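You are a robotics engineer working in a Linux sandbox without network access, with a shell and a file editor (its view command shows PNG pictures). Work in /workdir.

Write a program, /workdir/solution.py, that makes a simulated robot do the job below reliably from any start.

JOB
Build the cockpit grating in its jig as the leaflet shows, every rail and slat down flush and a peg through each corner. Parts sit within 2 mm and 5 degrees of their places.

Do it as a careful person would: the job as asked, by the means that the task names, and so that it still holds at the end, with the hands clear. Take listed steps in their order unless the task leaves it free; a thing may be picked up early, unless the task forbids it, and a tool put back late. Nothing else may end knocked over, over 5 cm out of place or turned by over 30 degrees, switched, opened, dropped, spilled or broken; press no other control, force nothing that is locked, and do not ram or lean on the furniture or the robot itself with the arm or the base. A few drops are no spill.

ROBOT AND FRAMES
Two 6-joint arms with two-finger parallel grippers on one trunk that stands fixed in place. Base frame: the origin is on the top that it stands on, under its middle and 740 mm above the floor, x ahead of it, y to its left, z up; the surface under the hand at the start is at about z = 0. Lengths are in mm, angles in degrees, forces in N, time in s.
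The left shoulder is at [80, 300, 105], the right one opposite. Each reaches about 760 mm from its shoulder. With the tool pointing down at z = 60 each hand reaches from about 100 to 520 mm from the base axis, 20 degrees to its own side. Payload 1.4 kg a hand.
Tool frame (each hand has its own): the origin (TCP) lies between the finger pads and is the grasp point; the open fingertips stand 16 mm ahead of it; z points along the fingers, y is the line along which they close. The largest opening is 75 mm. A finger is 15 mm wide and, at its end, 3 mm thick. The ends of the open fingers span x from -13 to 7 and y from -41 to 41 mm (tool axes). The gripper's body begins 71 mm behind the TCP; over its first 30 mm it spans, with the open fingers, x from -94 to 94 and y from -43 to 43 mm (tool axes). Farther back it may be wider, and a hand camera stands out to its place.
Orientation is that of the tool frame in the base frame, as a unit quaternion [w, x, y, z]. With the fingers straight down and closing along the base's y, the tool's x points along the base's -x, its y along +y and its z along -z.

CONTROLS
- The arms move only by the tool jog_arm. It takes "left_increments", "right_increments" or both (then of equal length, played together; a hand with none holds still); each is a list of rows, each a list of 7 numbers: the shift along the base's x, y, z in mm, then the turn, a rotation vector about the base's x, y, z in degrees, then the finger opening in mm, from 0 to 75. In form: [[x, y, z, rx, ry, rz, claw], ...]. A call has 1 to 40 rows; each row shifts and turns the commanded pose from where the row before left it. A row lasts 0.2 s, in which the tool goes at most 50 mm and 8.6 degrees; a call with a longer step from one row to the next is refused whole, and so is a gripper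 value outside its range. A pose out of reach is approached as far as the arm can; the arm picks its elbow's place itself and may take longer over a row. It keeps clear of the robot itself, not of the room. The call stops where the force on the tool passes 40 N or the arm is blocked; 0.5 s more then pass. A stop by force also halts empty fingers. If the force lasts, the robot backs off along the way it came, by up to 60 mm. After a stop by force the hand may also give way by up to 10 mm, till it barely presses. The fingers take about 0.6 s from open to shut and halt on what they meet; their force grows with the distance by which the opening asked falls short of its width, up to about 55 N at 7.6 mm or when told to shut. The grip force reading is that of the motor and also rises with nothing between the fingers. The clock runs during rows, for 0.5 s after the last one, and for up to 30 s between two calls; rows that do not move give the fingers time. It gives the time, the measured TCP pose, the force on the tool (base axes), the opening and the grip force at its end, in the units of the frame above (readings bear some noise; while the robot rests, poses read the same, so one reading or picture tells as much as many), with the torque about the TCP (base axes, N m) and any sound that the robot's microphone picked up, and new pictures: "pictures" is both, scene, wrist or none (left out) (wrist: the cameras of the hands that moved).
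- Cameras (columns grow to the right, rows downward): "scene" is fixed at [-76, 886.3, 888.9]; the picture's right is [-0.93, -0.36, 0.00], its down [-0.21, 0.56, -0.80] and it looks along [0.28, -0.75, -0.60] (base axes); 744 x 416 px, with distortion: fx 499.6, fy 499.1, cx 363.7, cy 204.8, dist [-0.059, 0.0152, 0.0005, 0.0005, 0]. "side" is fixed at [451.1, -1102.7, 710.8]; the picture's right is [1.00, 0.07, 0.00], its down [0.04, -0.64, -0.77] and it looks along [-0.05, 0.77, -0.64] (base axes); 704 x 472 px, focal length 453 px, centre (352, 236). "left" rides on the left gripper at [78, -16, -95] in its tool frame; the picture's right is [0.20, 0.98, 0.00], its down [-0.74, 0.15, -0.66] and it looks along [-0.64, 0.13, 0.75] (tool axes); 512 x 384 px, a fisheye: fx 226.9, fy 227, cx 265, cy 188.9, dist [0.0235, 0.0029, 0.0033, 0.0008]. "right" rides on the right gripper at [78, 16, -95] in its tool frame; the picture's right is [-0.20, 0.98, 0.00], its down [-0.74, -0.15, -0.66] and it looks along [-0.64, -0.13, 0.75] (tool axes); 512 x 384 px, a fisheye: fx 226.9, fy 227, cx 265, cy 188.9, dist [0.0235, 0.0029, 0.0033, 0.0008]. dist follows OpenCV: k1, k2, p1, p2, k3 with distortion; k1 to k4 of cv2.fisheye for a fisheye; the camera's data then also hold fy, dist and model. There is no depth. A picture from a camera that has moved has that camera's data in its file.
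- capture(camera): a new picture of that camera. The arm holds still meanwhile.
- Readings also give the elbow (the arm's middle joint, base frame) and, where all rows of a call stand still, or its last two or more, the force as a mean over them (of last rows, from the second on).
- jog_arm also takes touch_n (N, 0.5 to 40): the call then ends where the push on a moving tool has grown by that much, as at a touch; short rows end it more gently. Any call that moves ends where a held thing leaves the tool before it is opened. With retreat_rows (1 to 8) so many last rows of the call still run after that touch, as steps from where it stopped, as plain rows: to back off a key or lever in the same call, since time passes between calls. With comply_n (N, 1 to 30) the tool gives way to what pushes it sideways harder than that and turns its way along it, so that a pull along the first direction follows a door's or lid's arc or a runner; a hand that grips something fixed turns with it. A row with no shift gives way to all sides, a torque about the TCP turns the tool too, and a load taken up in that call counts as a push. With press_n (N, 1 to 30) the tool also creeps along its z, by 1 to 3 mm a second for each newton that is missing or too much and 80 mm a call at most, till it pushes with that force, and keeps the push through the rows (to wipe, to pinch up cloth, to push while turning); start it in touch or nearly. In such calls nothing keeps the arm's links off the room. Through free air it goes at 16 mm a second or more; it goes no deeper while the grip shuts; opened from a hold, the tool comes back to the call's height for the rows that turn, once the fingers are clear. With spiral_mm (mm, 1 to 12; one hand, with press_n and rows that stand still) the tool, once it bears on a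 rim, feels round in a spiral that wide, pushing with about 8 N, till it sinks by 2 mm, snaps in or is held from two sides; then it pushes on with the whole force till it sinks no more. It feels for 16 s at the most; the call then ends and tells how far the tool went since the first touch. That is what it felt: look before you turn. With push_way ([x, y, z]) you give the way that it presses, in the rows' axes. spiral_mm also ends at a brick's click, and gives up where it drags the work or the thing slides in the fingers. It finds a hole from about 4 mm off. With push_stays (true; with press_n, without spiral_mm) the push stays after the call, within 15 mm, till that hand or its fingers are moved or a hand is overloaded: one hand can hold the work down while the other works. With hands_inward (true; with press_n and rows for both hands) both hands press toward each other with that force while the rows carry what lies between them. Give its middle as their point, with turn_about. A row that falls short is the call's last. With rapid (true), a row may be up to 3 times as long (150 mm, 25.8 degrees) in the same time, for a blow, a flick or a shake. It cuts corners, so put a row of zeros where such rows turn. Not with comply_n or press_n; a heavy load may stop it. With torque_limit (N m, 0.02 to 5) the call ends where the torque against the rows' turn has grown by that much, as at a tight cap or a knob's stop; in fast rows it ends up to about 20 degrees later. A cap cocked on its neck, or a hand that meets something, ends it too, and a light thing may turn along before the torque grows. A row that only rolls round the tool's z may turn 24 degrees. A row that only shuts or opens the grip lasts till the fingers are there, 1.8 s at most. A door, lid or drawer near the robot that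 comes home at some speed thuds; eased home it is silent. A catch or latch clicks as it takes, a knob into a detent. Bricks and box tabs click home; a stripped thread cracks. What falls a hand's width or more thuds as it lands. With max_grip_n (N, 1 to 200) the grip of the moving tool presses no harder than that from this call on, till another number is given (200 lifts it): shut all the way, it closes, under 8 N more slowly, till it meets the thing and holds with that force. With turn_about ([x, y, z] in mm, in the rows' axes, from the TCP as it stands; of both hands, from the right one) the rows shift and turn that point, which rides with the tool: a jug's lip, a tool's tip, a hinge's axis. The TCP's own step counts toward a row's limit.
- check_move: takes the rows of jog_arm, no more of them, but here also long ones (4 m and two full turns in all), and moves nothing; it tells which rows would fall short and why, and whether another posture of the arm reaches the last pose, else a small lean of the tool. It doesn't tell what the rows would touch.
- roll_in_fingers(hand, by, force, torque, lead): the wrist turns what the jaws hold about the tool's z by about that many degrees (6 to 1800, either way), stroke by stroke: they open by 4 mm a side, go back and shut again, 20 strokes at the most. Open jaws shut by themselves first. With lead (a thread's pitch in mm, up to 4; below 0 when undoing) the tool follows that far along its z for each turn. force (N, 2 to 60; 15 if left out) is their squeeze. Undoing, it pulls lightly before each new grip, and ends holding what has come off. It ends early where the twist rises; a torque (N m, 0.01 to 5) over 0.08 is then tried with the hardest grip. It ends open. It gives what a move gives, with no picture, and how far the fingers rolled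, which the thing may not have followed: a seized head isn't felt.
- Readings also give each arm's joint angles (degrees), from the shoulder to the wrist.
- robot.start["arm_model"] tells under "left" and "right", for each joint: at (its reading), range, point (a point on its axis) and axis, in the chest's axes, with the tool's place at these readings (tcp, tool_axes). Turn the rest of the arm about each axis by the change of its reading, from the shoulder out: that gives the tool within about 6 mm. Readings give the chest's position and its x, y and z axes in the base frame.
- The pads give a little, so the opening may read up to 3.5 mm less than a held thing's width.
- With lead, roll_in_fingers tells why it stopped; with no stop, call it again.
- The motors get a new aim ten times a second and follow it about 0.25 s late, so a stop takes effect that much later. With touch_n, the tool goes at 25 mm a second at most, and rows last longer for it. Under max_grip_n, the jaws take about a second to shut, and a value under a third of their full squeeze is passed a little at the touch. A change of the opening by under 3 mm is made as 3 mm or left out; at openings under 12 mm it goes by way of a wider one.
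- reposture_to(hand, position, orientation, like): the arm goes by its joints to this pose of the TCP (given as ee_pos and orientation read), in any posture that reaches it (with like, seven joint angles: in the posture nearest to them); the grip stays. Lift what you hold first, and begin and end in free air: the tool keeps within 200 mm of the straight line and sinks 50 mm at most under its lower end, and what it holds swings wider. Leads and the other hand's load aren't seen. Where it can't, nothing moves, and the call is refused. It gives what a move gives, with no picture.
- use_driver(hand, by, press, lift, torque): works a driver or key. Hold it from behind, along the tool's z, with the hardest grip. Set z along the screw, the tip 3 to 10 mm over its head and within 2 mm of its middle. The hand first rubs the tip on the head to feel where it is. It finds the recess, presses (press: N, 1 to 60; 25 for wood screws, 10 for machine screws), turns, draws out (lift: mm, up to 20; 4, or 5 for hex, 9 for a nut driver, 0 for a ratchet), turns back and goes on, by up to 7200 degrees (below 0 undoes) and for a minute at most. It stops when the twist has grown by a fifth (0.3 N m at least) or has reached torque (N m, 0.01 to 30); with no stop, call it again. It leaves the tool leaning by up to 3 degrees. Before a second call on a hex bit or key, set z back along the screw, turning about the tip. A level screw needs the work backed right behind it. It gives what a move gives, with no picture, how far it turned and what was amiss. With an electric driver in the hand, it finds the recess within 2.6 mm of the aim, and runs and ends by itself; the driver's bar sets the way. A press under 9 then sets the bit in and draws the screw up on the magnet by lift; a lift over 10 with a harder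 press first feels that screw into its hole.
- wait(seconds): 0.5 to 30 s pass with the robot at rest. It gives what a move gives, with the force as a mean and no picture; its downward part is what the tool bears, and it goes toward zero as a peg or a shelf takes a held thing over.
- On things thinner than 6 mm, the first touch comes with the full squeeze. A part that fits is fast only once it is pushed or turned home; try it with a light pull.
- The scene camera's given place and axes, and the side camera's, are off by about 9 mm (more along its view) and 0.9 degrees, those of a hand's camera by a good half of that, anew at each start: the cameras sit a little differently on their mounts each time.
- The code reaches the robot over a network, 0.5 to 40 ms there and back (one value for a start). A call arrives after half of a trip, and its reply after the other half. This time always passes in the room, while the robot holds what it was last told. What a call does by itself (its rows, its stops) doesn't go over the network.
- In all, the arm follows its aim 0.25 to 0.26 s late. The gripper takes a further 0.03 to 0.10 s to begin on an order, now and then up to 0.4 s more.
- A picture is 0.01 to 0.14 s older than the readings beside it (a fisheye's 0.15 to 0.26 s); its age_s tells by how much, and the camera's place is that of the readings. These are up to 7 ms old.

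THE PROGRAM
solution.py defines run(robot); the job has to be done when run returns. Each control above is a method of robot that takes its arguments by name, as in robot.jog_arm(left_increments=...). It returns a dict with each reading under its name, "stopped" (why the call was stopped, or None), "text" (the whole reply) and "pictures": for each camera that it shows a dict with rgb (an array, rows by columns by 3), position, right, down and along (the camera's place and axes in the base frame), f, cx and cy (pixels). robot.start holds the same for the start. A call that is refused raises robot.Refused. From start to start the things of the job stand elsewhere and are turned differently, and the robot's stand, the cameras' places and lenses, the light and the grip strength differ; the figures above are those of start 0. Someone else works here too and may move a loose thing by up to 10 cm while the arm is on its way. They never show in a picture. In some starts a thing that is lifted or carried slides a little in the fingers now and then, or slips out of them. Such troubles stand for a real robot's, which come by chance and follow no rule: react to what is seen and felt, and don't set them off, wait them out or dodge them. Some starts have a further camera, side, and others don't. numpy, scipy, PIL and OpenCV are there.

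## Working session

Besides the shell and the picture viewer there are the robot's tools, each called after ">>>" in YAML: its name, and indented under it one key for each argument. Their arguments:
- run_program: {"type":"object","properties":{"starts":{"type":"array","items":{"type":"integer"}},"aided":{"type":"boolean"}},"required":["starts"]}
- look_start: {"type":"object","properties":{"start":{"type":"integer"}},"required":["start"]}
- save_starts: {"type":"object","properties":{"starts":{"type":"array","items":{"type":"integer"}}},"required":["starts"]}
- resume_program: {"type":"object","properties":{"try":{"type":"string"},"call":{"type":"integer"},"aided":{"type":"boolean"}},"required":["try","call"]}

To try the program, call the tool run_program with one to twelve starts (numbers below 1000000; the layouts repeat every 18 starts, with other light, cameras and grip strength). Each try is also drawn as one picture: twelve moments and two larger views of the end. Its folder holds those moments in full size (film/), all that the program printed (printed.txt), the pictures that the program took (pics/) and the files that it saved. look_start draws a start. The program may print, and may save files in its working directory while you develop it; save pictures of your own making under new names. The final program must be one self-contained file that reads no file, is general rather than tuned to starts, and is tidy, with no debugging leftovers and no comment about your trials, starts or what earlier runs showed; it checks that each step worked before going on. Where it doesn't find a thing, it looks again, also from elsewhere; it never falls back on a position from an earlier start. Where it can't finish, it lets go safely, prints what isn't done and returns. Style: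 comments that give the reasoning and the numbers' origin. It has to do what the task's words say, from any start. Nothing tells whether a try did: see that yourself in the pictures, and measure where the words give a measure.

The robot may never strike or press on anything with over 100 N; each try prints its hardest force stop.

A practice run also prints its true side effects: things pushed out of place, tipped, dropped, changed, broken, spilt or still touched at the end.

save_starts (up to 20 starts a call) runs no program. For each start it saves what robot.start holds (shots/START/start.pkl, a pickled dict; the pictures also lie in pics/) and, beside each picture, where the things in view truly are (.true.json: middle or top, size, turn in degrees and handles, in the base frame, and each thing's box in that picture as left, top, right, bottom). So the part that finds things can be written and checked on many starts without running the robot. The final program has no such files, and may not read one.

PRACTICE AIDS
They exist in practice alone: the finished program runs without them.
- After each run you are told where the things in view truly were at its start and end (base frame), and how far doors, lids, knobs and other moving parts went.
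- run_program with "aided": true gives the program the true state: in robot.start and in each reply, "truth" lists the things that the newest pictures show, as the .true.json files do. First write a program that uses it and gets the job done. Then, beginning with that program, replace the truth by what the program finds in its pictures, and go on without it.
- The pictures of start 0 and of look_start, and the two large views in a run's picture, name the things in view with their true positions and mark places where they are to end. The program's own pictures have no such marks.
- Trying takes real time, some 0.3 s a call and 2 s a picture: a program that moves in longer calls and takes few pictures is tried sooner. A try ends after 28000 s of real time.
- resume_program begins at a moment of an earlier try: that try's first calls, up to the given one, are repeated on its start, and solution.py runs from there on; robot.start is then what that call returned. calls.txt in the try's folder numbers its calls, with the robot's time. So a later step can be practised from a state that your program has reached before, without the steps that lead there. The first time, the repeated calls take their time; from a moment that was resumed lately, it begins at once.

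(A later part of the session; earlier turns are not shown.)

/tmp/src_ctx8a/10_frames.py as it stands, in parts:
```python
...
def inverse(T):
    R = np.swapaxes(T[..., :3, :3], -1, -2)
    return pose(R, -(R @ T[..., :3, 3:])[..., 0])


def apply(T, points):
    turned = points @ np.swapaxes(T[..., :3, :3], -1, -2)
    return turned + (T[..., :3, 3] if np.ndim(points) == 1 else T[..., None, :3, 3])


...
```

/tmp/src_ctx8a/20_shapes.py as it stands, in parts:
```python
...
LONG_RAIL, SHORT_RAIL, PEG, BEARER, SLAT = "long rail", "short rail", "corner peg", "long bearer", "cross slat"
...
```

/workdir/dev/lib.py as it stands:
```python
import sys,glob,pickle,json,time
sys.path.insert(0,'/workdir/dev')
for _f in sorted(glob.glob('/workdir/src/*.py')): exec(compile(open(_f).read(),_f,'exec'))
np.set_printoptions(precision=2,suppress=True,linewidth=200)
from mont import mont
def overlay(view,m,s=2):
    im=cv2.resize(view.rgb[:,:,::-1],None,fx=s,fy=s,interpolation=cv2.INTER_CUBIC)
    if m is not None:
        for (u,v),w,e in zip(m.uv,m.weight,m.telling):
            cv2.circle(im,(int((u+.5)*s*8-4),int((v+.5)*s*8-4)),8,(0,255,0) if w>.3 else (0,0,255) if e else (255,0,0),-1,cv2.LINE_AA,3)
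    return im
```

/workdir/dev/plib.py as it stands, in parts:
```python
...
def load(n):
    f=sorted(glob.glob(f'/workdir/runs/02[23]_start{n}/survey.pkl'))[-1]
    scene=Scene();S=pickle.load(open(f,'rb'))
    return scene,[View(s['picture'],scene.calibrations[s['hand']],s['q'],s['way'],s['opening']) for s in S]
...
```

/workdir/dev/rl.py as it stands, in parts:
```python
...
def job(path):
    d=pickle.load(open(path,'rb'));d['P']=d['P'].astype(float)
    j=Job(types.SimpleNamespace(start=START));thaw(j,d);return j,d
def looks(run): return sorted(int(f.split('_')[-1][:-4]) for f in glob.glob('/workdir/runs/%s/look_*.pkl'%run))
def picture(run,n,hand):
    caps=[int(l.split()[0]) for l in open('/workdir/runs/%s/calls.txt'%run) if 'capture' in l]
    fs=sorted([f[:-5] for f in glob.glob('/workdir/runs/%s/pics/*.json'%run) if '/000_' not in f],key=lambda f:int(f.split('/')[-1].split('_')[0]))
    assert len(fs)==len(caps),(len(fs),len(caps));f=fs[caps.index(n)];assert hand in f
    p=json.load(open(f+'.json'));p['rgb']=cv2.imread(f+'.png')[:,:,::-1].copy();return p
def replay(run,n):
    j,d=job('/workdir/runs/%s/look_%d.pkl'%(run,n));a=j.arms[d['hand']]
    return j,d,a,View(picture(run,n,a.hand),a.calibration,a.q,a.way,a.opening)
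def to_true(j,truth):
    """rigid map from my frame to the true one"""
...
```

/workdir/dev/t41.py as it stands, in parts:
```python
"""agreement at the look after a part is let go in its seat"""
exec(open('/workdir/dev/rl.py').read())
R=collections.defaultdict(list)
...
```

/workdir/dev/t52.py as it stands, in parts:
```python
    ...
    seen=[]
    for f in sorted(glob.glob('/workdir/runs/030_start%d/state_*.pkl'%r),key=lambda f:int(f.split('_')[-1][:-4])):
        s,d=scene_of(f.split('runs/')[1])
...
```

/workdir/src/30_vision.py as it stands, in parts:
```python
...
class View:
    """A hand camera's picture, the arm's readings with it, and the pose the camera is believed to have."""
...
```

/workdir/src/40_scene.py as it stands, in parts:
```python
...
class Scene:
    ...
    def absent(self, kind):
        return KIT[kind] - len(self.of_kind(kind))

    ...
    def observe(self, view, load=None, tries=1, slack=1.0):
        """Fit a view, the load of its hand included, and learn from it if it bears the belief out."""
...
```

```bash
cd /workdir && cat src/30_vision.py
```

```text
# ---------------------------------------------------------------- fitting shapes to pictures

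IS_BENCH, IS_WOOD, IS_TEAK, IS_PALE, IS_PAPER, IS_NEW = range(6)


class Lens:
    """A hand camera's fisheye."""

    def __init__(self, picture):
        self.focal = np.array([picture["f"], picture.get("fy", picture["f"])])
        self.centre = np.array([picture["cx"], picture["cy"]])
        self.series = np.r_[picture["dist"][3::-1], 1]

    def project(self, points):
        r = np.hypot(points[..., 0], points[..., 1]) + 1e-9
        t = np.arctan2(r, points[..., 2])
        return points[..., :2] * (t * np.polyval(self.series, t * t) / r)[..., None] * self.focal + self.centre

    def rays(self, pixels):
        a = (pixels - self.centre) / self.focal
        t = r = np.hypot(a[..., 0], a[..., 1]) + 1e-9
        for _ in range(5):
            t = r / np.polyval(self.series, t * t)
        return np.concatenate([a * (np.sin(t) / r)[..., None], np.cos(t)[..., None]], -1)


def sample(image, pixels):
    pixels = pixels.astype(np.float32)
    return cv2.remap(image, pixels[..., 0], pixels[..., 1], cv2.INTER_LINEAR, borderMode=cv2.BORDER_REPLICATE)


def look_up(image, pixels):
    """As `sample`, for a list of any length."""
    padded = np.pad(pixels, ((0, 1000 - len(pixels) % 1000), (0, 0)))
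    return sample(image, padded.reshape(-1, 1000, 2)).ravel()[:len(pixels)]


def tones(rgb):
    """Log brightness and two log colour ratios: steps in them don't depend on light or colour cast."""
    r, g, b = np.moveaxis(np.log(rgb + 8.0), -1, 0)
    return np.stack([(r + g + b) / 3, 1.5 * (r - g), 1.5 * (g - b)], -1)


def ramp(values, zero, one):
    return np.clip((values - zero) / (one - zero), 0, 1)


def cast(things, eye, rays):
    """For each ray the distance to what it meets, that face's place in the palette and the thing's index."""
    depth = np.where(rays[:, 2] < -1e-6, -eye[2] / np.minimum(rays[:, 2], -1e-6), 1e5)
    colour, owner = np.zeros(len(rays), int), np.full(len(rays), -1)
    for k, thing in enumerate(things):
        R, offset = thing.T[:3, :3], thing.centre - eye
        gap = offset @ offset - thing.radius ** 2
        near = np.flatnonzero(rays @ offset > np.sqrt(gap)) if gap > 0 else np.arange(len(rays))
        if len(near):
            hit, t, normal, material = thing.shape.cast((eye - thing.T[:3, 3]) @ R, rays[near] @ R)
            hit = near[hit]
            # A thing believed to lie a little under the bench's top still covers it.
            front = t < depth[hit] + 8 * (owner[hit] < 0)
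            hit, normal = hit[front], normal[front] @ R.T
            side = np.round(np.arctan2(normal[:, 1], normal[:, 0]) / (np.pi / 2)).astype(int) % 4
            face = np.where(normal[:, 2] > 0.4, 0, np.where(normal.any(1), 1 + side, 5))
            depth[hit], colour[hit], owner[hit] = t[front], material[front] * len(SHADES) + face, k
    return depth, colour, owner


def gripper_mask(lens, mount, opening, size):
    """The pixels that a hand's own fingers and body cover."""
    mask = np.zeros(size, np.uint8)

    def cover(corners):
        corners = np.array(corners, float)
        fine = corners[:, None, None] + (corners[None, :, None] - corners[:, None, None]) * np.linspace(0, 1, 5)[:, None]
        pixels = lens.project(apply(inverse(mount), fine.reshape(-1, 3)))
        cv2.fillConvexPoly(mask, cv2.convexHull(pixels.round().astype(np.int32)), 1)

    for side, k in itertools.product((-1, 1), range(len(FINGER) - 1)):
        cover([(x, side * (opening / 2 + y), z) for z, x0, x1, t in FINGER[k:k + 2] for x in (x0, x1) for y in (0, t)])
    cover(list(itertools.product((2, -100), (-54, 54), (-58, -85))))
    cover(list(itertools.product((-10, -80), (-32, 32), (-85, -260))))
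    return cv2.dilate(mask, np.ones((3, 3), np.uint8)) > 0


class Edges:
    """Points on the things' edges and, along each one's normal, the places where a picture matches it."""

    def choose(self, expected, tolerance):
        """Each point's best match near the expected shift: its shift, weight (0 to 1) and error."""
        weight = self.score * np.exp(-0.5 * ((self.shifts - expected[:, None]) / tolerance[:, None]) ** 2)
        best = np.arange(len(weight)), weight.argmax(1)
        return self.shifts[best], weight[best], self.errors[best]

    def agreement(self, thing):
        """The share of a thing's edges that the picture confirms, and how many there were to see."""
        own = (self.owner == self.things.index(thing)) & self.telling if thing in self.things else np.zeros(0, bool)
        return (float(self.weight[own].mean()), int(own.sum())) if own.any() else (0.0, 0)


class View:
    """A hand camera's picture, the arm's readings with it, and the pose the camera is believed to have."""
    ACROSS = np.arange(-3.75, 4, 0.5)                                  # a profile's pixels across an edge
    WINDOW = np.exp(-0.5 * (np.arange(-3.5, 3.6, 0.5) / 2.2) ** 2)
    BLUR = 2.0                                                         # the cameras' blur, in half pixels
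    CLOSE = 1.5                                                        # the reach of the last, finest pass

    def __init__(self, picture, calibration, q, way, opening):
        self.rgb, self.lens = picture["rgb"], Lens(picture)
        self.calibration, self.q, self.way, self.opening = calibration, q, way, opening
        self.palette, self.edges = PALETTE, None
        self.reset()

    def reset(self):
        """Take the camera's pose, and what its own hand hides, from the calibration as it stands."""
        self.T = self.calibration.camera(self.q, self.way)
        self.hidden = gripper_mask(self.lens, self.calibration.mount(), self.opening, self.rgb.shape[:2])
        v, u = np.indices(self.hidden.shape)
        # The fisheye's picture ends in a circle of about 262 pixels.
        usable = ~self.hidden & (np.hypot(u - self.lens.centre[0], v - self.lens.centre[1]) < 258)
        usable = np.pad(usable[2:-2, 2:-2], 2).astype(np.uint8)
        self.free = cv2.distanceTransform(usable, cv2.DIST_L2, 3)

    def stuff(self):
        """For each pixel how much it looks like bench, any wood, teak, pale wood and paper (0 to 255).

        The fingers are neutral grey, which takes out the colour cast. Against them the two colour
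        ratios sum to -0.35 on the bench, 0.5 on pale wood and 1.0 on teak, and pale wood has the
        second above the first by 0.16.
        """
        tone = tones(cv2.GaussianBlur(self.rgb.astype(np.float32), (0, 0), 0.6))
        light, a, b = np.moveaxis(tone, -1, 0)
        grey = np.median(tone[self.hidden & (light > 2.8) & (light < 4.5)], axis=0)
        warmth, yellow = a + b - grey[1] - grey[2], cv2.blur(b - a - grey[2] + grey[1], (3, 3))
        bench, wood, teak = ramp(warmth, -0.08, -0.22), ramp(warmth, 0.03, 0.42), ramp(warmth, 0.6, 0.85)
        pale = wood * ramp(yellow, 0.05, 0.12) * (1 - teak)
        paper = (1 - bench) * ramp(warmth, 0.35, 0.2) * ramp(light - grey[0], 0.65, 0.95)
        paper = cv2.morphologyEx(paper, cv2.MORPH_CLOSE, np.ones((25, 25), np.uint8))
        return dict(enumerate((np.stack([bench, wood, teak, pale, paper]) * 255).astype(np.uint8)))

    @property
    def eye(self):
        return self.T[:3, 3]

    def project(self, points):
        return self.lens.project((points - self.eye) @ self.T[:3, :3])

    def rays(self, pixels):
        return self.lens.rays(pixels) @ self.T[:3, :3].T

    def margin(self, pixels):
        """How many pixels these places lie from anything that can't be used."""
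        u, v = np.moveaxis(pixels.round().astype(int), -1, 0)
        return self.free[v.clip(0, self.free.shape[0] - 1), u.clip(0, self.free.shape[1] - 1)]

    def sight_of(self, thing):
        """How well the view can show a thing: the share of it in the picture, over its distance squared."""
        points = apply(thing.T, thing.shape.skin())
        return np.mean((self.margin(self.project(points)) > 3) * 300 ** 2 / ((points - self.eye) ** 2).sum(1))

    def agreement(self, thing):
        return self.edges.agreement(thing) if self.edges else (0.0, 0)

    def lacks(self, thing):
        """Whether a part should be plain to see here, but neither its edges nor its colour are."""
        share, count = self.agreement(thing)
        if share > 0.3 or count < (12 if thing.kind == PEG else 30) or self.sight_of(thing) < 0.6:
            return False
        points = np.random.default_rng(0).uniform(thing.shape.lo, thing.shape.hi, (600, 3))
        pixels = self.project(apply(thing.T, points[thing.shape.distance(points) < -2]))
        pixels = pixels[self.margin(pixels) > 2]
        return look_up(self.stuff[IS_WOOD if thing.kind == PEG else IS_TEAK], pixels).sum() < 0.85 * 255 * len(pixels)

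    def visible_edges(self, targets, things):
        found = [[], [], [], []]
        for k, thing in enumerate(targets):
            points, tangents, setback = thing.shape.edges(apply(inverse(thing.T), self.eye))
            R = thing.T[:3, :3]
            for column, part in zip(found, (apply(thing.T, points), tangents @ R.T, setback @ R.T, [k] * len(points))):
                column.append(part)
        points, tangents, setback, owner = map(np.concatenate, found)
        pixels, distance = self.project(points), np.linalg.norm(points - self.eye, axis=1)
        seen = self.margin(pixels) > 3
        seen[seen] = cast(things, self.eye, unit(points[seen] - self.eye))[0] > distance[seen] - 1 - 9 * (points[seen, 2] < 0)
        slopes = np.stack([self.project(points + 0.01 * e) - pixels for e in np.eye(3)], -1) / 0.01
        along = np.einsum("nij,nj->ni", slopes, tangents)
        # Edges seen end-on say nothing; of the rest one per 2.5 pixels and direction is enough.
        seen &= np.linalg.norm(along, axis=1) * distance > 0.3 * self.lens.focal[0]
        direction = np.round(np.arctan2(along[:, 1], along[:, 0]) / (np.pi / 3)) % 3
        cell = np.where(seen, np.c_[pixels // 2.5, direction].astype(int) @ [3000, 3, 1], -1)
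        keep = np.unique(cell, return_index=True)[1]
        keep = keep[seen[keep]]
        e = Edges()
        e.things, e.points, e.owner, e.uv, e.along = list(targets), points[keep], owner[keep], pixels[keep], unit(along[keep])
        e.normal = e.along[:, ::-1] * [-1, 1]
        e.slope = np.einsum("ni,nij->nj", e.normal, slopes[keep])
        e.setback = (e.slope * setback[keep]).sum(1)
        return e

    def measure(self, e, things, reach):
        """Draw the profile expected across each edge and look for it within `reach` pixels."""
        def line(steps):
            return e.uv[:, None] + e.normal[:, None] * steps[:, None]

        e.reach = reach
        e.colours = cast(things, self.eye, self.rays(line(self.ACROSS).reshape(-1, 2)))[1].reshape(len(e.uv), -1)
        pixels = line(np.arange(-3.75 - reach, 4 + reach, 0.5))
        image = self.rgb.astype(np.float32)
        profile = sum(sample(image, pixels + a * e.along[:, None]) for a in (-1.2, 0, 1.2)) / 3
        e.profile = gaussian_filter1d(profile, 1.0, axis=1, mode="nearest")
        seen = np.diff(tones(e.profile), axis=1)
        steps = np.arange(-reach, reach + 0.1, 0.5)
        usable = self.margin(line(steps)) > 2.5
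        e.telling, *dull = self.compare(e, self.palette[e.colours], seen, usable)
        # A side that is seen at a slant or faces a lamp shines. That is less usual, so it counts for less.
        _, *bright = self.compare(e, (self.palette * GLOSS)[e.colours], seen, usable)
        bright[0] *= 0.8 * e.telling[:, None]
        e.score, offset, e.errors = np.where(bright[0] > dull[0], bright, dull)
        e.shifts = steps[1:-1] + offset - e.setback[:, None]

    def compare(self, e, paint, seen, usable):
        """Which edges are distinct; and at each shift a match's score, its finer offset and its error."""
        if e.reach <= self.CLOSE:
            # Soft shadows bias a match, so once the edge is found each side takes the colour it shows.
            half, skip = len(self.ACROSS) // 2, int(2 * e.reach)
            for side in (1, -1):
                colours = e.colours[:, ::side][:, :half]
                run = np.cumprod(colours == colours[:, :1], axis=1) > 0
                shown = e.profile[:, ::side][:, skip + 1:skip + 3].mean(1, keepdims=True)
                np.copyto(paint[:, ::side][:, :half], shown, where=(run & run[:, 5:6])[..., None])
        drawn = np.diff(tones(gaussian_filter1d(paint, self.BLUR, axis=1, mode="nearest")), axis=1)
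        if e.reach > self.CLOSE:
            # Where the colour changes, that is a surer sign than the brightness.
            trust = np.ones((len(drawn), 1, 3))
            trust[:, 0, 0] = 1 - 0.7 * ramp((drawn[..., 1:] ** 2).sum(2) @ self.WINDOW, 0.002, 0.02)
            drawn, seen = drawn * trust, seen * trust

        size = len(self.WINDOW)
        product = np.einsum("nscu,nuc->ns", sliding_window_view(seen, size, axis=1), drawn * self.WINDOW[:, None])
        seen_power = sliding_window_view((seen * seen).sum(2), size, axis=1) @ self.WINDOW
        drawn_power = ((drawn * drawn).sum(2) @ self.WINDOW + 1e-9)[:, None]
        # 4e-4 is the power that grain alone gives a profile.
        likeness = usable * product / np.sqrt(drawn_power * (seen_power + 4e-4))
        telling = drawn_power[:, 0] > 1e-3
        a, b, c = likeness[:, :-2], likeness[:, 1:-1], likeness[:, 2:]
        peak = (b >= a) & (b > c) & (b > 0.5) & telling[:, None]
        gain = np.maximum(product / drawn_power, 1e-3)[:, 1:-1]
        score = peak * np.clip((b - 0.45) / 0.45, 0, 1) * np.minimum(1, np.minimum(1.7 * gain, 2.5 / gain))
        errors = np.sqrt(0.3 ** 2 + 5e-4 / np.minimum(drawn_power, seen_power[:, 1:-1] + 1e-6))
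        return telling, score, peak * 0.25 * (a - c) / np.minimum(a - 2 * b + c, -1e-6), errors

    def learn_colours(self, e, shifts):
        """Fit the palette to the matched profiles, since the faces' shades depend on the light."""
        good = np.flatnonzero(e.weight > 0.3)
        if len(good) < 20:
            return
        first = np.round((shifts + e.setback + e.reach)[good] * 2).astype(int).clip(0, int(4 * e.reach))
        seen = e.profile[good[:, None], first[:, None] + np.arange(len(self.ACROSS))][:, 2:-2].reshape(-1, 3)
        mix = gaussian_filter1d(np.eye(len(PALETTE), dtype=np.float32)[e.colours[good]], self.BLUR, axis=1, mode="nearest")
        mix = mix[:, 2:-2].reshape(-1, len(PALETTE))
        usual = PALETTE * seen.mean(0) / (mix @ PALETTE).mean(0)
        self.palette = np.maximum(np.linalg.solve(mix.T @ mix + 8 * np.eye(len(usual)), mix.T @ seen + 8 * usual), 5)

    def best_fit(self, targets, covariance, things, riders=(), tries=1):
        """Fit from the believed poses and from others that are likely too, and keep the best."""
        items = [self, *targets]
        before, fits = [item.T for item in items], []
        draws = np.random.default_rng(0).normal(size=(tries, len(covariance))) @ np.linalg.cholesky(covariance).T
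        draws[:2] = 0
        for k, start in enumerate(draws):
            edges = self.fit(targets, covariance, things, riders, start, 1.2 if k else 2.5)
            if edges:
                fits.append((edges.support, edges, [item.T for item in items]))
            for item, T in zip(items, before):
                item.T = T
        _, edges, after = max(fits, key=lambda fit: fit[0], default=(0, None, before))
        for item, T in zip(items, after):
            item.T = T
        return edges

    def fit(self, targets, covariance, things, riders, start, deviations):
        """Move the camera and the targets till their edges match the picture.

        `covariance` is that of the twists of camera and targets, in this order; the edges are
        sought within so many of its deviations at first. Riders move along with the camera.
        Returns the edges, with the twists and their new covariance, or None if nothing is in view.
        """
        def advance(twists):
            middles = [self.eye] + [thing.centre for thing in targets]
            moves = [motion(twist, middle) for twist, middle in zip(twists.reshape(-1, 6), middles)]
            for item, move in zip([self, *targets], moves):
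                item.T = (moves[0] @ move if item in riders else move) @ item.T

        prior = np.linalg.inv(covariance)
        total, reach = start.copy(), None
        advance(start)
        while reach != self.CLOSE:
            e = self.visible_edges(targets, things)
            if len(e.points) < 4:
                return None
            J = np.zeros((len(e.points), len(prior)))
            J[:, :6] = -np.c_[np.cross(e.points - self.eye, e.slope), e.slope]
            for k, thing in enumerate(targets):
                own = e.owner == k
                J[own, 6 * k + 6:6 * k + 12] = np.c_[np.cross(e.points[own] - thing.centre, e.slope[own]), e.slope[own]]
                if thing in riders:
                    J[own, :6] = 0
            if reach is None:
                variance = ((J @ covariance) * J).sum(1)
                counts = np.bincount(e.owner, minlength=len(targets))
                far = np.clip(deviations * np.sqrt(np.bincount(e.owner, variance, len(targets)) / (counts + 1)), 4, 28)
                reach = np.ceil(far.max())
            else:
                reach = max(np.floor(0.6 * reach), 2.5) if reach > 2.5 else self.CLOSE
            self.measure(e, things, reach)
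            step, limit = np.zeros(len(prior)), np.minimum(reach, far[e.owner])
            for tolerance in np.geomspace(np.maximum(0.6 * limit, 1), np.maximum(0.15 * limit, 0.8), 7):
                shifts, e.weight, errors = e.choose(J @ step, tolerance)
                # Neighbouring points err alike, so six of them count as one.
                weights = e.weight / (errors ** 2 + (0.25 * tolerance) ** 2) / 6
                information = (J.T * weights) @ J + prior
                step = np.linalg.solve(information, J.T @ (weights * shifts) - prior @ total)
            total += step
            advance(step)
            if reach > self.CLOSE:
                edges = e
                if reach <= 5:
                    self.learn_colours(e, shifts)
        edges.twists, edges.covariance = total, np.linalg.inv(information)
        edges.support = (edges.weight[edges.telling] - 0.3).sum() - total @ prior @ total / 2
        return edges


def find_fingertips(pictures, lens, mount, opening):
    """The pixels of both fingertips, or None.

    The fingers are dark and stay put in the picture, so the brightest of several
    pictures shows them as two clean wedges.
    """
    bright = np.max([cv2.GaussianBlur(rgb.max(2).astype(np.float32), (0, 0), 0.6) for rgb in pictures], axis=0)
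    ahead, aside = np.meshgrid(np.arange(-34, 34, 0.25), np.arange(-30, 30, 0.25), indexing="ij")
    tips = []
    for side in (-1, 1):
        points = (np.array([FINGER_APEX, FINGER_APEX + [0, 1.8, -16]]) + [0, opening / 2, 0]) * [1, side, 1]
        tip, root = lens.project(apply(inverse(mount), points))
        axis = unit(tip - root)
        pixels = tip + ahead[..., None] * axis + aside[..., None] * axis[::-1] * [-1, 1]
        patch = sample(bright, pixels)
        dark, light = np.percentile(patch[:20], 12), np.percentile(patch[-100:], 30)
        labels = cv2.connectedComponents((patch < (dark + light) / 2).astype(np.uint8))[1]
        if light < 1.4 * dark or not labels[:8].any():
            return None
        wedge = labels == np.bincount(labels[:8][labels[:8] > 0]).argmax()
        end = np.flatnonzero(wedge.any(1))[-1]
        # A fingertip is under 12 pixels wide.
        if not 10 < end < len(wedge) - 8 or wedge[end - 8].sum() > 48:
            return None
        tips.append(pixels[end - 8:end - 3][wedge[end - 8:end - 3]].mean(0) + 1.5 * axis)
    return np.array(tips)
```

```bash
cd /workdir && cat dev/t49.py; cat dev/t17.py; cat dev/plib.py; grep -n "TRIAL\|DROPPED\|BAD\|RESULT\|truth\|inspect\|survey" runs/030_start0/out.txt | cut -c1-220 | head -90
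```

```text
exec(open('/workdir/dev/lib.py').read())
def scene_of(f):
    d=pickle.load(open('/workdir/runs/'+f,'rb'));s=Scene();s.P=d['P'];s.bench=d['bench']
    for k,T,seat in d['things']: t=Thing(k,T);t.seat=seat;s.things.append(t)
    for h in HANDS: s.calibrations[h].values=d['cal'][h]
    return s,d
if __name__=='__main__':
  s,d=scene_of('029_start31/state_510.pkl');t,=[t for t in s.of_kind(SLAT) if t.seat is None];c=s.calibrations['right']
  print(t.centre,heading(t.T)/DEG,'offsets',c.values[:6]/DEG,c.values[8:11],'bench y',s.bench[:,1].min())
  for e in (-86,86): p=apply(t.T,np.array([e,0,10.]));print(p,np.linalg.norm((p-c.base(c.values)[:3,3]-ARM_BASE['right'])[:2]))
  room=Room(s,t)
  # best continuous grip
  rng=np.random.default_rng(0);N=200000
  for ask in (0,12,22,30):
    pitch=rng.uniform(20,65,N)*DEG*rng.choice([-1,1],N);flip=rng.integers(0,2,N)*np.pi;roll=rng.uniform(-ask,ask,N)*DEG
    R=rot_x(roll)@rot_y(pitch)@DOWN@rot_z(flip);x=rng.uniform(-86,86,N);z=rng.uniform(5,13,N)
    T=t.T@pose(R,np.c_[x,0*x,z]-R@TIP);q=c.joints(T);sp=c.spare(q);ok=np.flatnonzero(sp>1*DEG)
    head=room.headroom('right',q[ok],T[ok],16.);ok=ok[head>2]
    if len(ok):
        k=ok[np.abs(x[ok]).argmin()];print(ask,len(ok),'x %.0f z %.0f pitch %.0f roll %.0f flip %.0f'%(x[k],z[k],pitch[k]/DEG,roll[k]/DEG,flip[k]/DEG),(q[k]/DEG).round())
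    else: print(ask,'none')
exec(open('/workdir/dev/plib.py').read())
LOG=[]
_c=confirm
def confirm(scene,views,thing,doubt):
    s=_c(scene,views,thing,doubt);LOG.append((thing,s));return s
for n in map(int,sys.argv[1:]):
    scene,views=booted(n);t=time.time()
    find_leaflet(scene,views);find_bench(scene,views);LOG.clear();leads=find_parts(scene,views)
    ok=[s for k,s in LOG if k in scene.things]
    no=[(round(s,2),k.kind,k.centre[:2].round().tolist()) for k,s in LOG if min(t.distance(k.centre[None])[0] for t in scene.things)>5]
    print('start',n,'time',round(time.time()-t),'least',np.sort(ok)[:3],'rejected',len(no),sorted(no)[-1:],'leads',np.round(leads)[:,:2].tolist() if leads else '');compare(scene,n);sys.stdout.flush()
    pickle.dump(([(k.kind,k.T) for k in scene.things],scene.bench),open(f'/workdir/dev/world_{n}.pkl','wb'))
exec(open('/workdir/dev/lib.py').read())
import layouts
def load(n):
    f=sorted(glob.glob(f'/workdir/runs/02[23]_start{n}/survey.pkl'))[-1]
    scene=Scene();S=pickle.load(open(f,'rb'))
    return scene,[View(s['picture'],scene.calibrations[s['hand']],s['q'],s['way'],s['opening']) for s in S]
def boot(scene,views):
    for h in HANDS:
        own=[v for v in views if v.calibration.hand==h and v.opening>70];c=scene.calibrations[h]
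        tips=find_fingertips([v.rgb for v in own],own[0].lens,c.mount(),own[0].opening)
        if tips is not None: scene.learn_mount(h,own[0].lens,tips,own[0].opening)
        else: print('NO TIPS',h)
    views[:]=[v for v in views if v.opening<70]
    for v in views: v.reset()
    t=time.time();calibrate_on_jig(scene,views);jig,=scene.of_kind(JIG)
    for v in sorted(views,key=lambda v:-v.sight_of(jig)): scene.observe(v,tries=2)
    for v in views: v.reset()
    print('jig',jig.T[:2,3],round(heading(jig.T)/DEG,1),['%.2f'%v.edges.agreement(jig)[0] for v in views if v.edges and v.edges.agreement(jig)[1]>50],round(time.time()-t))
    return jig
def compare(scene,n):
    T=layouts.truth(n);left=[t for t in scene.things if t.kind in (*BARS,PEG)];ds=[]
    for t in T:
        c=[k for k in left if k.kind==t['name'] and np.linalg.norm(k.centre-t['centre'])<30]
        if not c: print('  MISSING',t['name'],t['centre'],t['yaw']);continue
        k=min(c,key=lambda k:np.linalg.norm(k.centre-t['centre']));left.remove(k);ds.append(k.centre-t['centre'])
        per=360 if 'rail' in k.kind else 180
        d=(heading(k.T)/DEG-t['yaw']+per/2)%per-per/2
        if k.T[2,2]<.9 or k.kind!=PEG and abs(d)>3: print('  WRONG',t['name'],t['centre'],t['yaw'],round(d),k.T[2,2].round(2))
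    for k in left: print('  EXTRA',k.kind,k.centre)

def booted(n):
    scene,views=load(n);P,c,T=pickle.load(open(f'/workdir/dev/boot_{n}.pkl','rb'))
    scene.P=P;scene.things=[Thing(JIG,T)]
    for h in HANDS: scene.calibrations[h].values=c[h]
    views=[v for v in views if v.opening<70]
    for v in views: v.reset()
    return scene,views
3:TRIAL 0
10:   DROPPED at [ 490. -618.  -10.]
15:RESULT 0 bad [] absent []
16:TRIAL 1
23:   DROPPED at [ 441. -281.   76.]
31:    truth [([394.0, -623.0, 17.0], 0, [0.0, 34.0])]
32:  BAD cp(745,-568) [741.0 -584.6 5.8|-58.9 75.3 58.9] ([394.0, -623.0, 17.0], 0, [0.0, 34.0])
39:    truth [([289.0, -769.0, 17.0], 0, [0.0, 34.0])]
41:  BAD cp(747,-559) [745.2 -575.9 5.8|-64.5 72.2 64.5] ([394.0, -623.0, 17.0], 0, [0.0, 34.0])
48:    truth [([394.0, -623.0, 17.0], 0, [0.0, 34.0])]
49:  BAD cp(353,-530) [352.1 -547.3 5.8|-65.0 71.9 65.0] ([394.0, -623.0, 17.0], 0, [0.0, 34.0])
59:    truth [([243.0, -615.0, 17.0], 0, [0.0, 34.0])]
60:  BAD cp(66,-415) [54.6 -427.4 5.8|-34.9 85.0 34.9] ([243.0, -615.0, 17.0], 0, [0.0, 34.0])
66:    truth [([289.0, -769.0, 17.0], 0, [0.0, 34.0])]
67:RESULT 1 bad [] absent []
68:TRIAL 2
75:   DROPPED at [ 478. -468.   56.]
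83:    truth [([512.0, -503.0, 6.0], 90, [-2.0, 15.0])]
84:  BAD cp(503,-504) [518.8 -512.6 5.9|-111.7 27.8 111.7] ([512.0, -503.0, 6.0], 90, [-2.0, 15.0])
94:  BAD cp(504,-504) [519.6 -512.3 5.9|-111.7 27.7 111.7] ([512.0, -503.0, 6.0], 90, [-2.0, 15.0])
105:RESULT 2 bad [] absent []
106:TRIAL 3
113:   DROPPED at [ 322. -540.   62.]
121:    truth [([242.0, -497.0, 6.0], 90, [-1.0, 14.0])]
122:  BAD cp(233,-496) [233.1 -513.6 5.9|-68.9 69.5 68.9] ([242.0, -497.0, 6.0], 90, [-1.0, 14.0])
133:RESULT 3 bad [] absent []
134:TRIAL 4
141:   DROPPED at [ 238. -533.   70.]
149:    truth [([229.0, -505.0, 6.0], 90, [-2.0, 14.0])]
150:  BAD cp(220,-504) [230.9 -518.3 5.9|-95.7 47.4 95.7] ([229.0, -505.0, 6.0], 90, [-2.0, 14.0])
160:  BAD cp(220,-504) [230.7 -518.0 5.9|-95.9 47.3 95.9] ([229.0, -505.0, 6.0], 90, [-2.0, 14.0])
171:RESULT 4 bad [] absent []
172:TRIAL 5
179:   DROPPED at [ 248. -248.   67.]
187:    truth [([134.0, -265.0, 6.0], 90, [-2.0, 14.0])]
188:  BAD cp(126,-264) [127.7 -281.5 5.9|-72.9 66.9 72.9] ([134.0, -265.0, 6.0], 90, [-2.0, 14.0])
195:    truth [([134.0, -265.0, 6.0], 90, [-2.0, 14.0])]
196:  BAD cp(126,-264) [127.5 -281.5 5.9|-72.4 67.2 72.4] ([134.0, -265.0, 6.0], 90, [-2.0, 14.0])
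203:    truth [([134.0, -265.0, 6.0], 90, [-2.0, 14.0])]
204:  BAD cp(126,-264) [127.9 -281.5 5.9|-72.8 66.9 72.8] ([134.0, -265.0, 6.0], 90, [-2.0, 14.0])
211:    truth [([134.0, -265.0, 6.0], 90, [-2.0, 14.0])]
212:  BAD cp(126,-264) [127.7 -281.4 5.9|-72.9 66.9 72.9] ([134.0, -265.0, 6.0], 90, [-2.0, 14.0])
219:    truth [([134.0, -265.0, 6.0], 90, [-2.0, 14.0])]
220:  BAD cp(126,-264) [127.9 -281.6 5.9|-72.8 66.9 72.8] ([134.0, -265.0, 6.0], 90, [-2.0, 14.0])
227:    truth [([134.0, -265.0, 6.0], 90, [-2.0, 14.0])]
228:  BAD cp(126,-264) [127.7 -281.6 5.9|-72.9 66.9 72.9] ([134.0, -265.0, 6.0], 90, [-2.0, 14.0])
235:    truth [([134.0, -265.0, 6.0], 90, [-2.0, 14.0])]
236:RESULT 5 bad ['cp(126,-264)'] absent []
```

```bash
cd /workdir && sed -n 16,67p runs/030_start0/out.txt | cut -c1-170; cat dev/trace.py | sed -n 1,200p | cut -c1-260; cat /tmp/t46.txt | tail -8
```

```text
TRIAL 1
#72 t143 FETCH cp(210,-277) right tip [-2.3  0.  18.6] tilt 10 askew -0 spots 250 q [  6. -26.  53. -38.  -5. -31.]
    look 74 drift 0.11 0.3  ['l(645,-134)0.23/65', 'cp(279,-768)0.38/22']
    look 76 drift 0.20 0.2  ['l(645,-134)0.16/51', 'cp(279,-768)0.49/21']
    glide miss 1.1 
    gripped 10.3
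    look 81 drift 0.14 0.4 hold [-1.2 -0.0 -0.5|-0.1 -0.0 -0.0] 0.70/12 ['l(645,-134)0.23/66', 'cp(279,-769)0.51/22']
   DROPPED at [ 441. -281.   76.]
   #84 t164 MISHAP <run_path>.Mishap: slipped out (test)
   #84 t164 LOST cp(442,-281)
#84 t164 INSPECT [ 442.7 -281.1   93.3]
    look 86 drift 0.12 0.2  
    look 89 drift 0.18 0.1  
    look 92 drift 0.07 0.4  ['l(645,-134)0.50/200']
    absent {} last ['cp(745,-568)[741.0 -584.6 5.8|-58.9 75.3 58.9]']
    truth [([394.0, -623.0, 17.0], 0, [0.0, 34.0])]
  BAD cp(745,-568) [741.0 -584.6 5.8|-58.9 75.3 58.9] ([394.0, -623.0, 17.0], 0, [0.0, 34.0])
   #92 t190 LOST cp(745,-568)
#92 t190 INSPECT [ 745.1 -568.1    5.8]
    look 95 drift 0.06 0.2  
    look 97 drift 0.05 0.7  
    look 99 drift 0.19 0.2  
    absent {'corner peg': 1} last ['cp(279,-769)[279.3 -769.3 -0.0|-0.0 0.0 -124.3]']
    truth [([289.0, -769.0, 17.0], 0, [0.0, 34.0])]
#133 t280 SURVEYED absent {} leads [[775.0, -430.0, 6.0]] fingers []
  BAD cp(747,-559) [745.2 -575.9 5.8|-64.5 72.2 64.5] ([394.0, -623.0, 17.0], 0, [0.0, 34.0])
   #133 t280 LOST cp(747,-559)
#133 t280 INSPECT [ 747.1 -559.1    5.8]
    look 135 drift 0.08 0.3  ['l(645,-134)0.34/20']
    look 137 drift 0.05 0.4  ['l(645,-134)0.51/32']
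    look 140 drift 0.12 0.6  
    absent {} last ['cp(353,-530)[352.1 -547.3 5.8|-65.0 71.9 65.0]']
    truth [([394.0, -623.0, 17.0], 0, [0.0, 34.0])]
  BAD cp(353,-530) [352.1 -547.3 5.8|-65.0 71.9 65.0] ([394.0, -623.0, 17.0], 0, [0.0, 34.0])
#140 t313 FETCH cs(377,-466) right tip [12.5  0.   4.2] tilt 0 askew -0 spots 250 q [-18.  19.  16. -38.   0. 101.]
   #142 t325 LOST cp(353,-530)
    look 142 drift 0.11 0.5  ['l(645,-134)0.02/40', 'cp(353,-530)0.00/20']
   #142 t325 MISHAP <run_path>.Mishap: something has been moved
#142 t325 INSPECT [ 353.8 -530.2    5.8]
    look 144 drift 0.03 0.4  
    look 146 drift 0.18 0.3  
    look 148 drift 0.06 0.3  
    absent {} last ['cp(66,-415)[54.6 -427.4 5.8|-34.9 85.0 34.9]']
    truth [([243.0, -615.0, 17.0], 0, [0.0, 34.0])]
  BAD cp(66,-415) [54.6 -427.4 5.8|-34.9 85.0 34.9] ([243.0, -615.0, 17.0], 0, [0.0, 34.0])
   #148 t340 LOST cp(66,-415)
#148 t340 INSPECT [  66.7 -415.5    5.8]
    look 150 drift 0.22 0.6  ['l(645,-134)0.39/16', 'cp(279,-769)0.54/29']
    look 152 drift 0.25 0.3  
    absent {} last ['cp(278,-768)[278.7 -768.4 0.0|0.0 -0.0 22.5]']
    truth [([289.0, -769.0, 17.0], 0, [0.0, 34.0])]
RESULT 1 bad [] absent []
# ---- development tracer (not part of the solution)
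import pickle,time,os,traceback,resource
np.set_printoptions(precision=1,suppress=True,linewidth=220)
def P(*a):
    with open('out.txt','a') as f: print(*a,file=f)
def show(T): return '[%.1f %.1f %.1f|%.1f %.1f %.1f]'%(*T[:3,3],*(rot_vector(T[:3,:3])/DEG))
def nm(t): return ''.join(w[0] for w in t.kind.split())+'(%d,%d)'%tuple(t.centre[:2])
class Counter:
    def __init__(s,robot,n=0): s.r=robot;s.n=n;s.start=robot.start;s.Refused=robot.Refused;s.truth=robot.start.get('truth');s.t=robot.start.get('time_s',0);s.worst=0
    def __getattr__(s,k):
        f=getattr(s.r,k)
        def g(**kw):
            o=f(**kw);s.n+=1;s.t=o.get('time_s',s.t)
            if o.get('truth'): s.truth=o['truth']
            if o.get('stopped') or re.search('reach|meet|thud|heard|sound|left the',o.get('text','')): P('   !!',s.n,o.get('stopped'),'|',re.findall(r'[^\n]*(?:reach|meet|thud|heard|sound|left the)[^\n]*',o['text'])[:2])
            return o
        return g
def overlay(view,s=1.5):
    m=view.edges;im=cv2.resize(view.rgb[:,:,::-1],None,fx=s,fy=s,interpolation=cv2.INTER_CUBIC)
    if m is not None:
        for (u,v),w,e in zip(m.uv,m.weight,m.telling):
            cv2.circle(im,(int((u+.5)*s*8-4),int((v+.5)*s*8-4)),6,(0,255,0) if w>.3 else (0,0,255) if e else (255,0,0),-1,cv2.LINE_AA,3)
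    return im
def freeze(j):
    th=lambda t:(t.kind,t.T,t.seat)
    return dict(n=j.robot.n,P=j.scene.P,cal={h:c.values for h,c in j.scene.calibrations.items()},things=[th(t) for t in j.scene.things],bench=j.scene.bench,
        arms={h:{**{k:v for k,v in vars(a).items() if k not in('robot','calibration','load','reply')},'reply':{k:v for k,v in a.reply.items() if k!='pictures'}} for h,a in j.arms.items()},
        load=j.active and j.active.load and {**vars(j.active.load),'thing':th(j.active.load.thing)},trip=j.trip and tuple(j.trip)[1:],active=j.active and j.active.hand,
        job={k:v for k,v in vars(j).items() if k not in('robot','scene','arms','planner','trip','active')},failures=j.planner.failures)
def thaw(j,d):
    def th(k,T,seat): t=Thing(k,T);t.seat=seat;return t
    j.robot.n=d['n'];j.scene.P=d['P'];j.scene.bench=d['bench'];j.scene.things=[th(*t) for t in d['things']];vars(j).update(d['job']);j.planner.failures=d['failures']
    for h in HANDS: j.scene.calibrations[h].values=d['cal'][h];vars(j.arms[h]).update(d['arms'][h])
    j.active=d['active'] and j.arms[d['active']]
    if d['load']: l=j.active.load=Load.__new__(Load);vars(l).update(d['load']);l.thing=th(*l.thing)
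    j.trip=d['trip'] and Trip(d['load'] and l.thing,*d['trip'])
def wrap(cls,name,before=None,after=None):
    f=getattr(cls,name)
    def g(s,*a,**k):
        if before: before(s,*a,**k)
        o=f(s,*a,**k)
        if after: after(s,o,*a,**k)
        return o
    setattr(cls,name,g)
def at(j): return '#%d t%d'%(j.robot.n,j.robot.t)
def saw(j,v,arm,slack=1,tries=1):
    d=twist_between(np.eye(4),arm.drift,v.eye);e=v.edges
    low=[nm(t)+'%.2f/%d'%e.agreement(t) for t in e.things if e.agreement(t)[1]>10 and e.agreement(t)[0]<.55] if e else 'NO EDGES'
    P('    look',j.robot.n,'drift %.2f %.1f'%(np.linalg.norm(d[:3])/DEG,np.linalg.norm(d[3:])),('hold '+show(arm.hold@j.trip.grip)+' %.2f/%d'%e.agreement(arm.load.thing)) if arm.load and e else '',low or '')
    if arm.load and getattr(j,'_place',None) is not None and slack==1 and (inverse(j._place)@arm.load.thing.T)[2,3]<45: P('      at',show(inverse(j._place)@arm.load.thing.T))
    if slack>1 and arm.load: P('      END',show(inverse(j._place)@arm.load.thing.T),'F',arm.reply[arm.hand+'_contact_force'])
    cv2.imwrite('o%04d.jpg'%j.robot.n,overlay(v),[cv2.IMWRITE_JPEG_QUALITY,80])
def looking(j,arm,slack=1,tries=1):
    d=freeze(j);d['P']=d['P'].astype(np.float32);d['trip']=d['trip'] and (*d['trip'][:4],None,None,None);d['job']={};d['hand']=arm.hand;d['slack']=slack;d['truth']=j.robot.truth
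    pickle.dump(d,open('look_%d.pkl'%(j.robot.n+1),'wb'))
wrap(Job,'look',looking,saw)
_rs=Job.run_steps
def run_steps(arm,place,steps):
    _rs(arm,place,steps);P('    ran',len(steps),show(inverse(place)@arm.tool@arm.hold))
Job.run_steps=staticmethod(run_steps)
def fetching(j,t):
    j._place=None;G=t.grip;T=t.thing.T@t.turn@G
    P(at(j),'FETCH',nm(t.thing),t.hand,'tip',apply(G,TIP),'tilt %.0f'%(np.arccos(-T[2,2])/DEG),'askew %.0f'%(np.arcsin(T[2,1])/DEG),'spots',len(t.places)-len(t.seats),'q',(j.arms[t.hand].calibration.joints(T)/DEG).round())
wrap(Job,'fetch',fetching)
wrap(Job,'set_down',lambda j,a,p,g:P(at(j),'SETDOWN',show(p),g))
wrap(Job,'put_in',lambda j,a,p,g,n:P(at(j),'PUTIN',a.load.thing.kind,n,'gap',g,'q',(a.joints(p@inverse(a.hold))/DEG).round()))
def working(j,a,p,m): j._place=p;P('  ',at(j),'WORK',m)
wrap(Job,'work_in',working)
def accepted(j,ok,t,n,views):
    if ok and j._was is not None: return
    c=min([k for k in j.robot.truth if k['name']==t.kind],key=lambda k:np.linalg.norm(k['centre']-t.centre),default=None) if j.robot.truth else None
    P('  ',at(j),'ACCEPT' if ok else 'REJECT',nm(t),j._mis,['%.2f/%d'%v.agreement(t) for v in views],('truth',c['centre'],c['tilt'],c['foot_top_z']) if c else '')
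def accepting(j,t,n,views): o=j.misfit(t,n);j._mis=np.array([abs(o[:,:2]).max(),o[:,2].max()]);j._was=t.seat;views[1:] and P('      review',nm(t),j._mis,['%.2f/%d'%v.agreement(t) for v in views])
wrap(Job,'accept',accepting,accepted)
wrap(Job,'press',lambda j,t,n:P('  ',at(j),'PRESS',nm(t)))
wrap(Job,'check_grating',lambda j:P(at(j),'CHECK'))
wrap(Job,'put_back',lambda j,a:P(at(j),'PUTBACK'))
wrap(Load,'learn',lambda l,v,c:traceback.extract_stack()[-3].name=='follow_slide' and P('    SLIDE',show(inverse(l.grasp)@inverse(v.T)@l.thing.T)))
wrap(Job,'swing',lambda j,p:P(at(j),'SWING',nm(p.thing),round(heading(p.thing.T)/DEG),p.hand,'to',show(p.end),'tilt',(np.arccos(-(p.thing.T@p.tools)[:,2,2])/DEG).round()))
wrap(Job,'lose',lambda j,t:P('  ',at(j),'LOST',nm(t)))
wrap(Job,'inspect',lambda j,p:P(at(j),'INSPECT',p),lambda j,o,p:P('    absent',{k:j.scene.absent(k) for k in KIT if j.scene.absent(k)},'last',[nm(t)+show(t.T) for t in j.scene.things[-1:]]))
for _n in('first_survey','survey'): wrap(Job,_n,after=lambda j,o:P(at(j),'SURVEYED absent',{k:j.scene.absent(k) for k in KIT if j.scene.absent(k)},'leads',np.round(j.leads).tolist(),'fingers',list(j.finger_pictures)))
wrap(Job,'recover',lambda j:P('  ',at(j),'MISHAP',traceback.format_exc().strip().split('\n')[-1][-150:]))
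def glided(a,o,T,stride=0,within=np.inf,corrections=3):
    if within<2.1: P('    glide miss %.1f'%a.miss(T),end_note(a,T))
def end_note(a,T): return show(inverse(T)@a.tool) if a.miss(T)>2 else ''
wrap(Arm,'glide',after=glided)
wrap(Arm,'grip',after=lambda a,o,c:c==0 and a.opening>3 and P('    gripped',a.opening))
MOVES=[]
_fo=Arm.follow
def follow(a,points,stride=38.0,claw=None):
    m=dict(n=a.robot.n,hand=a.hand,q0=a.q.copy(),aim0=a.aim.copy(),sag=a.sag.copy(),goal=np.array(points[-1]),stride=stride,load=a.load and a.load.thing.kind)
    _fo(a,points,stride,claw);m.update(q=a.q.copy(),aim=a.aim.copy());MOVES.append(m)
Arm.follow=follow
def stepping(j):
    pickle.dump(MOVES,open('moves.pkl','wb'))
    pickle.dump(freeze(j),open('state_%d.pkl'%j.robot.n,'wb'))
    SEEN[j.robot.n]=SEEN.get(j.robot.n,0)+1
    if STOP(j) or SEEN[j.robot.n]>25 or j.robot.t>TMAX: raise KeyboardInterrupt
STOP=lambda j:False
SEEN={};TMAX=1900
RESUME=None
wrap(Job,'step',stepping)
def run(robot):
    if RESUME: 
        d=pickle.load(open('/workdir/runs/'+RESUME,'rb'));robot.start={**pickle.load(open('/workdir/shots/0/start.pkl','rb'))}
    j=Job(Counter(robot))
    if RESUME: thaw(j,d)
    if 'MOCK' in globals(): MOCK.job=j
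    try: MAIN(j)
    except KeyboardInterrupt: print('stopped by tracer')
    except Exception: P(traceback.format_exc());raise
    P(at(j),'END cpu %d mem %d'%(time.process_time(),resource.getrusage(resource.RUSAGE_SELF).ru_maxrss/1024),'open',{k:j.planner.open_seats(k) for k in SEATS if j.planner.open_seats(k)})
MAIN=lambda j:j.run()
9 trips 20 9s lr(367,2)l>spot | lb(406,227)l>spot | cs(637,-609)rt43>spot | cs(655,-536)r>spot
10 trips 21 12s lr(404,351)l>spot | cp(392,-267)r>spot | cp(568,-248)r>spot | cp(547,-316)r>spot | push lb(471,713)33 | cs(553,-45)r>S37 m4 | push cs(676,-105)40 | cs(652,-148)r>spot
12 trips 19 10s cs(464,-393)r>spot | cp(662,-533)rt46>spot | lb(273,312)l>spot | cs(532,-697)rt43>S43 m4
13 trips 18 9s cp(624,-550)r>S39 m4 | cs(606,-771)rt43>spot | cs(577,-485)rt43>spot
14 trips 20 10s lr(380,-19)l>spot | cp(603,-579)r>spot | lb(382,338)l>spot | cs(676,-501)r>spot
15 trips 18 8s cp(664,-405)r>S39 m4 | cp(695,-334)rt47ask12>spot | cs(569,-353)r>spot
16 trips 17 5s lb(484,299)l>spot | push cs(654,-526)43
17 trips 19 8s cp(657,-513)rt46>spot | lb(321,235)l>spot | cs(620,-644)rt45ask12>spot
```

```bash
cd /workdir && cat > dev/t54.py <<'E'
"""test set of lying pegs"""
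exec(open('/workdir/dev/rl.py').read())
import re
cases=[]
for r in range(4):
    run='030_start%d'%r;L=open('/workdir/runs/%s/out.txt'%run).read().split('\n');alln=looks(run)
    for i,l in enumerate(L):
        if 'DROPPED' in l:
            k=next(k for k in range(i,len(L)) if 'INSPECT' in L[k]);ns=[]
            for m in L[k+1:]:
                if not m.strip().startswith('look'): 
                    if 'LOST' in m: continue
                    break
                ns.append(int(m.split()[1]))
            truth=[]
            for n in [n for n in alln if n>ns[0]][:len(ns)]: truth+=[(t['centre'],t['tilt']) for t in pickle.load(open('/workdir/runs/%s/look_%d.pkl'%(run,n),'rb'))['truth'] if t['name']==PEG and t['tilt']>20]
            j,d=job('/workdir/runs/%s/look_%d.pkl'%(run,ns[-1]));s=j.scene;views=[]
            for n in ns:
                jj,dd,a,v=replay(run,n);v=View(picture(run,n,a.hand),s.calibrations[a.hand],a.q,a.way,a.opening);s.observe(v,tries=2);views.append(v)
            M=to_true(j,d['truth']);tr=[(apply(inverse(M),np.array(c)).round() if M is not None else c,t) for c,t in truth[-1:]]
            print(run,ns,l.strip(),tr,'absent',s.absent(PEG),flush=True)
            cases.append(dict(run=run,ns=ns,truth=tr,P=s.P,bench=s.bench,things=[(t.kind,t.T,t.seat) for t in s.things],cal={h:c.values for h,c in s.calibrations.items()},
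                views=[(picture(run,n,v.calibration.hand),v.calibration.hand,v.q,v.way,v.opening,v.T,v.palette) for n,v in zip(ns,views)]))
pickle.dump(cases,open('/workdir/dev/lying.pkl','wb'))
E
python dev/t54.py
```

```text
030_start0 [86, 89, 92] DROPPED at [ 490. -618.  -10.] [(array([ 370., -280.,   18.]), 90)] absent 1
030_start0 [86, 89, 92] DROPPED at [ 441. -281.   76.] [(array([ 370., -280.,   18.]), 90)] absent 1
030_start0 [168, 170, 172] DROPPED at [ 478. -468.   56.] [(array([ 503., -504.,    6.]), 90)] absent 1
030_start0 [220, 223, 225] DROPPED at [ 322. -540.   62.] [(array([ 234., -497.,    6.]), 90)] absent 1
030_start0 [258, 260, 262] DROPPED at [ 238. -533.   70.] [(array([  68., -104.,   17.]), 180)] absent 1
030_start0 [312, 314, 316] DROPPED at [ 248. -248.   67.] [(array([ 127., -264.,    6.]), 90)] absent 1
030_start1 [64, 66, 68] DROPPED at [ 463. -320.   68.] [(array([ 411., -440.,    6.]), 90)] absent 2
030_start1 [108, 111, 113] DROPPED at [ 591. -574.   65.] [(array([ 571., -582.,    6.]), 90)] absent 2
030_start2 [64, 66, 68] DROPPED at [ 502. -308.   75.] [(array([ 508., -335.,    6.]), 90)] absent 1
030_start2 [134, 136, 138] DROPPED at [ 504. -313.   64.] [(array([ 491., -338.,    6.]), 90)] absent 1
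030_start2 [171, 173, 175] DROPPED at [ 120. -136.   66.] [(array([  54., -101.,    6.]), 90)] absent 1
030_start2 [208, 211, 213] DROPPED at [ 411. -384.   95.] [(array([ 532., -330.,    6.]), 90)] absent 1
030_start3 [64, 66, 68] DROPPED at [ 463. -487.   62.] [(array([ 428., -533.,    6.]), 90)] absent 1
030_start3 [104, 106, 108] DROPPED at [ 583. -488.   59.] [(array([ 571., -512.,    6.]), 90)] absent 1
```

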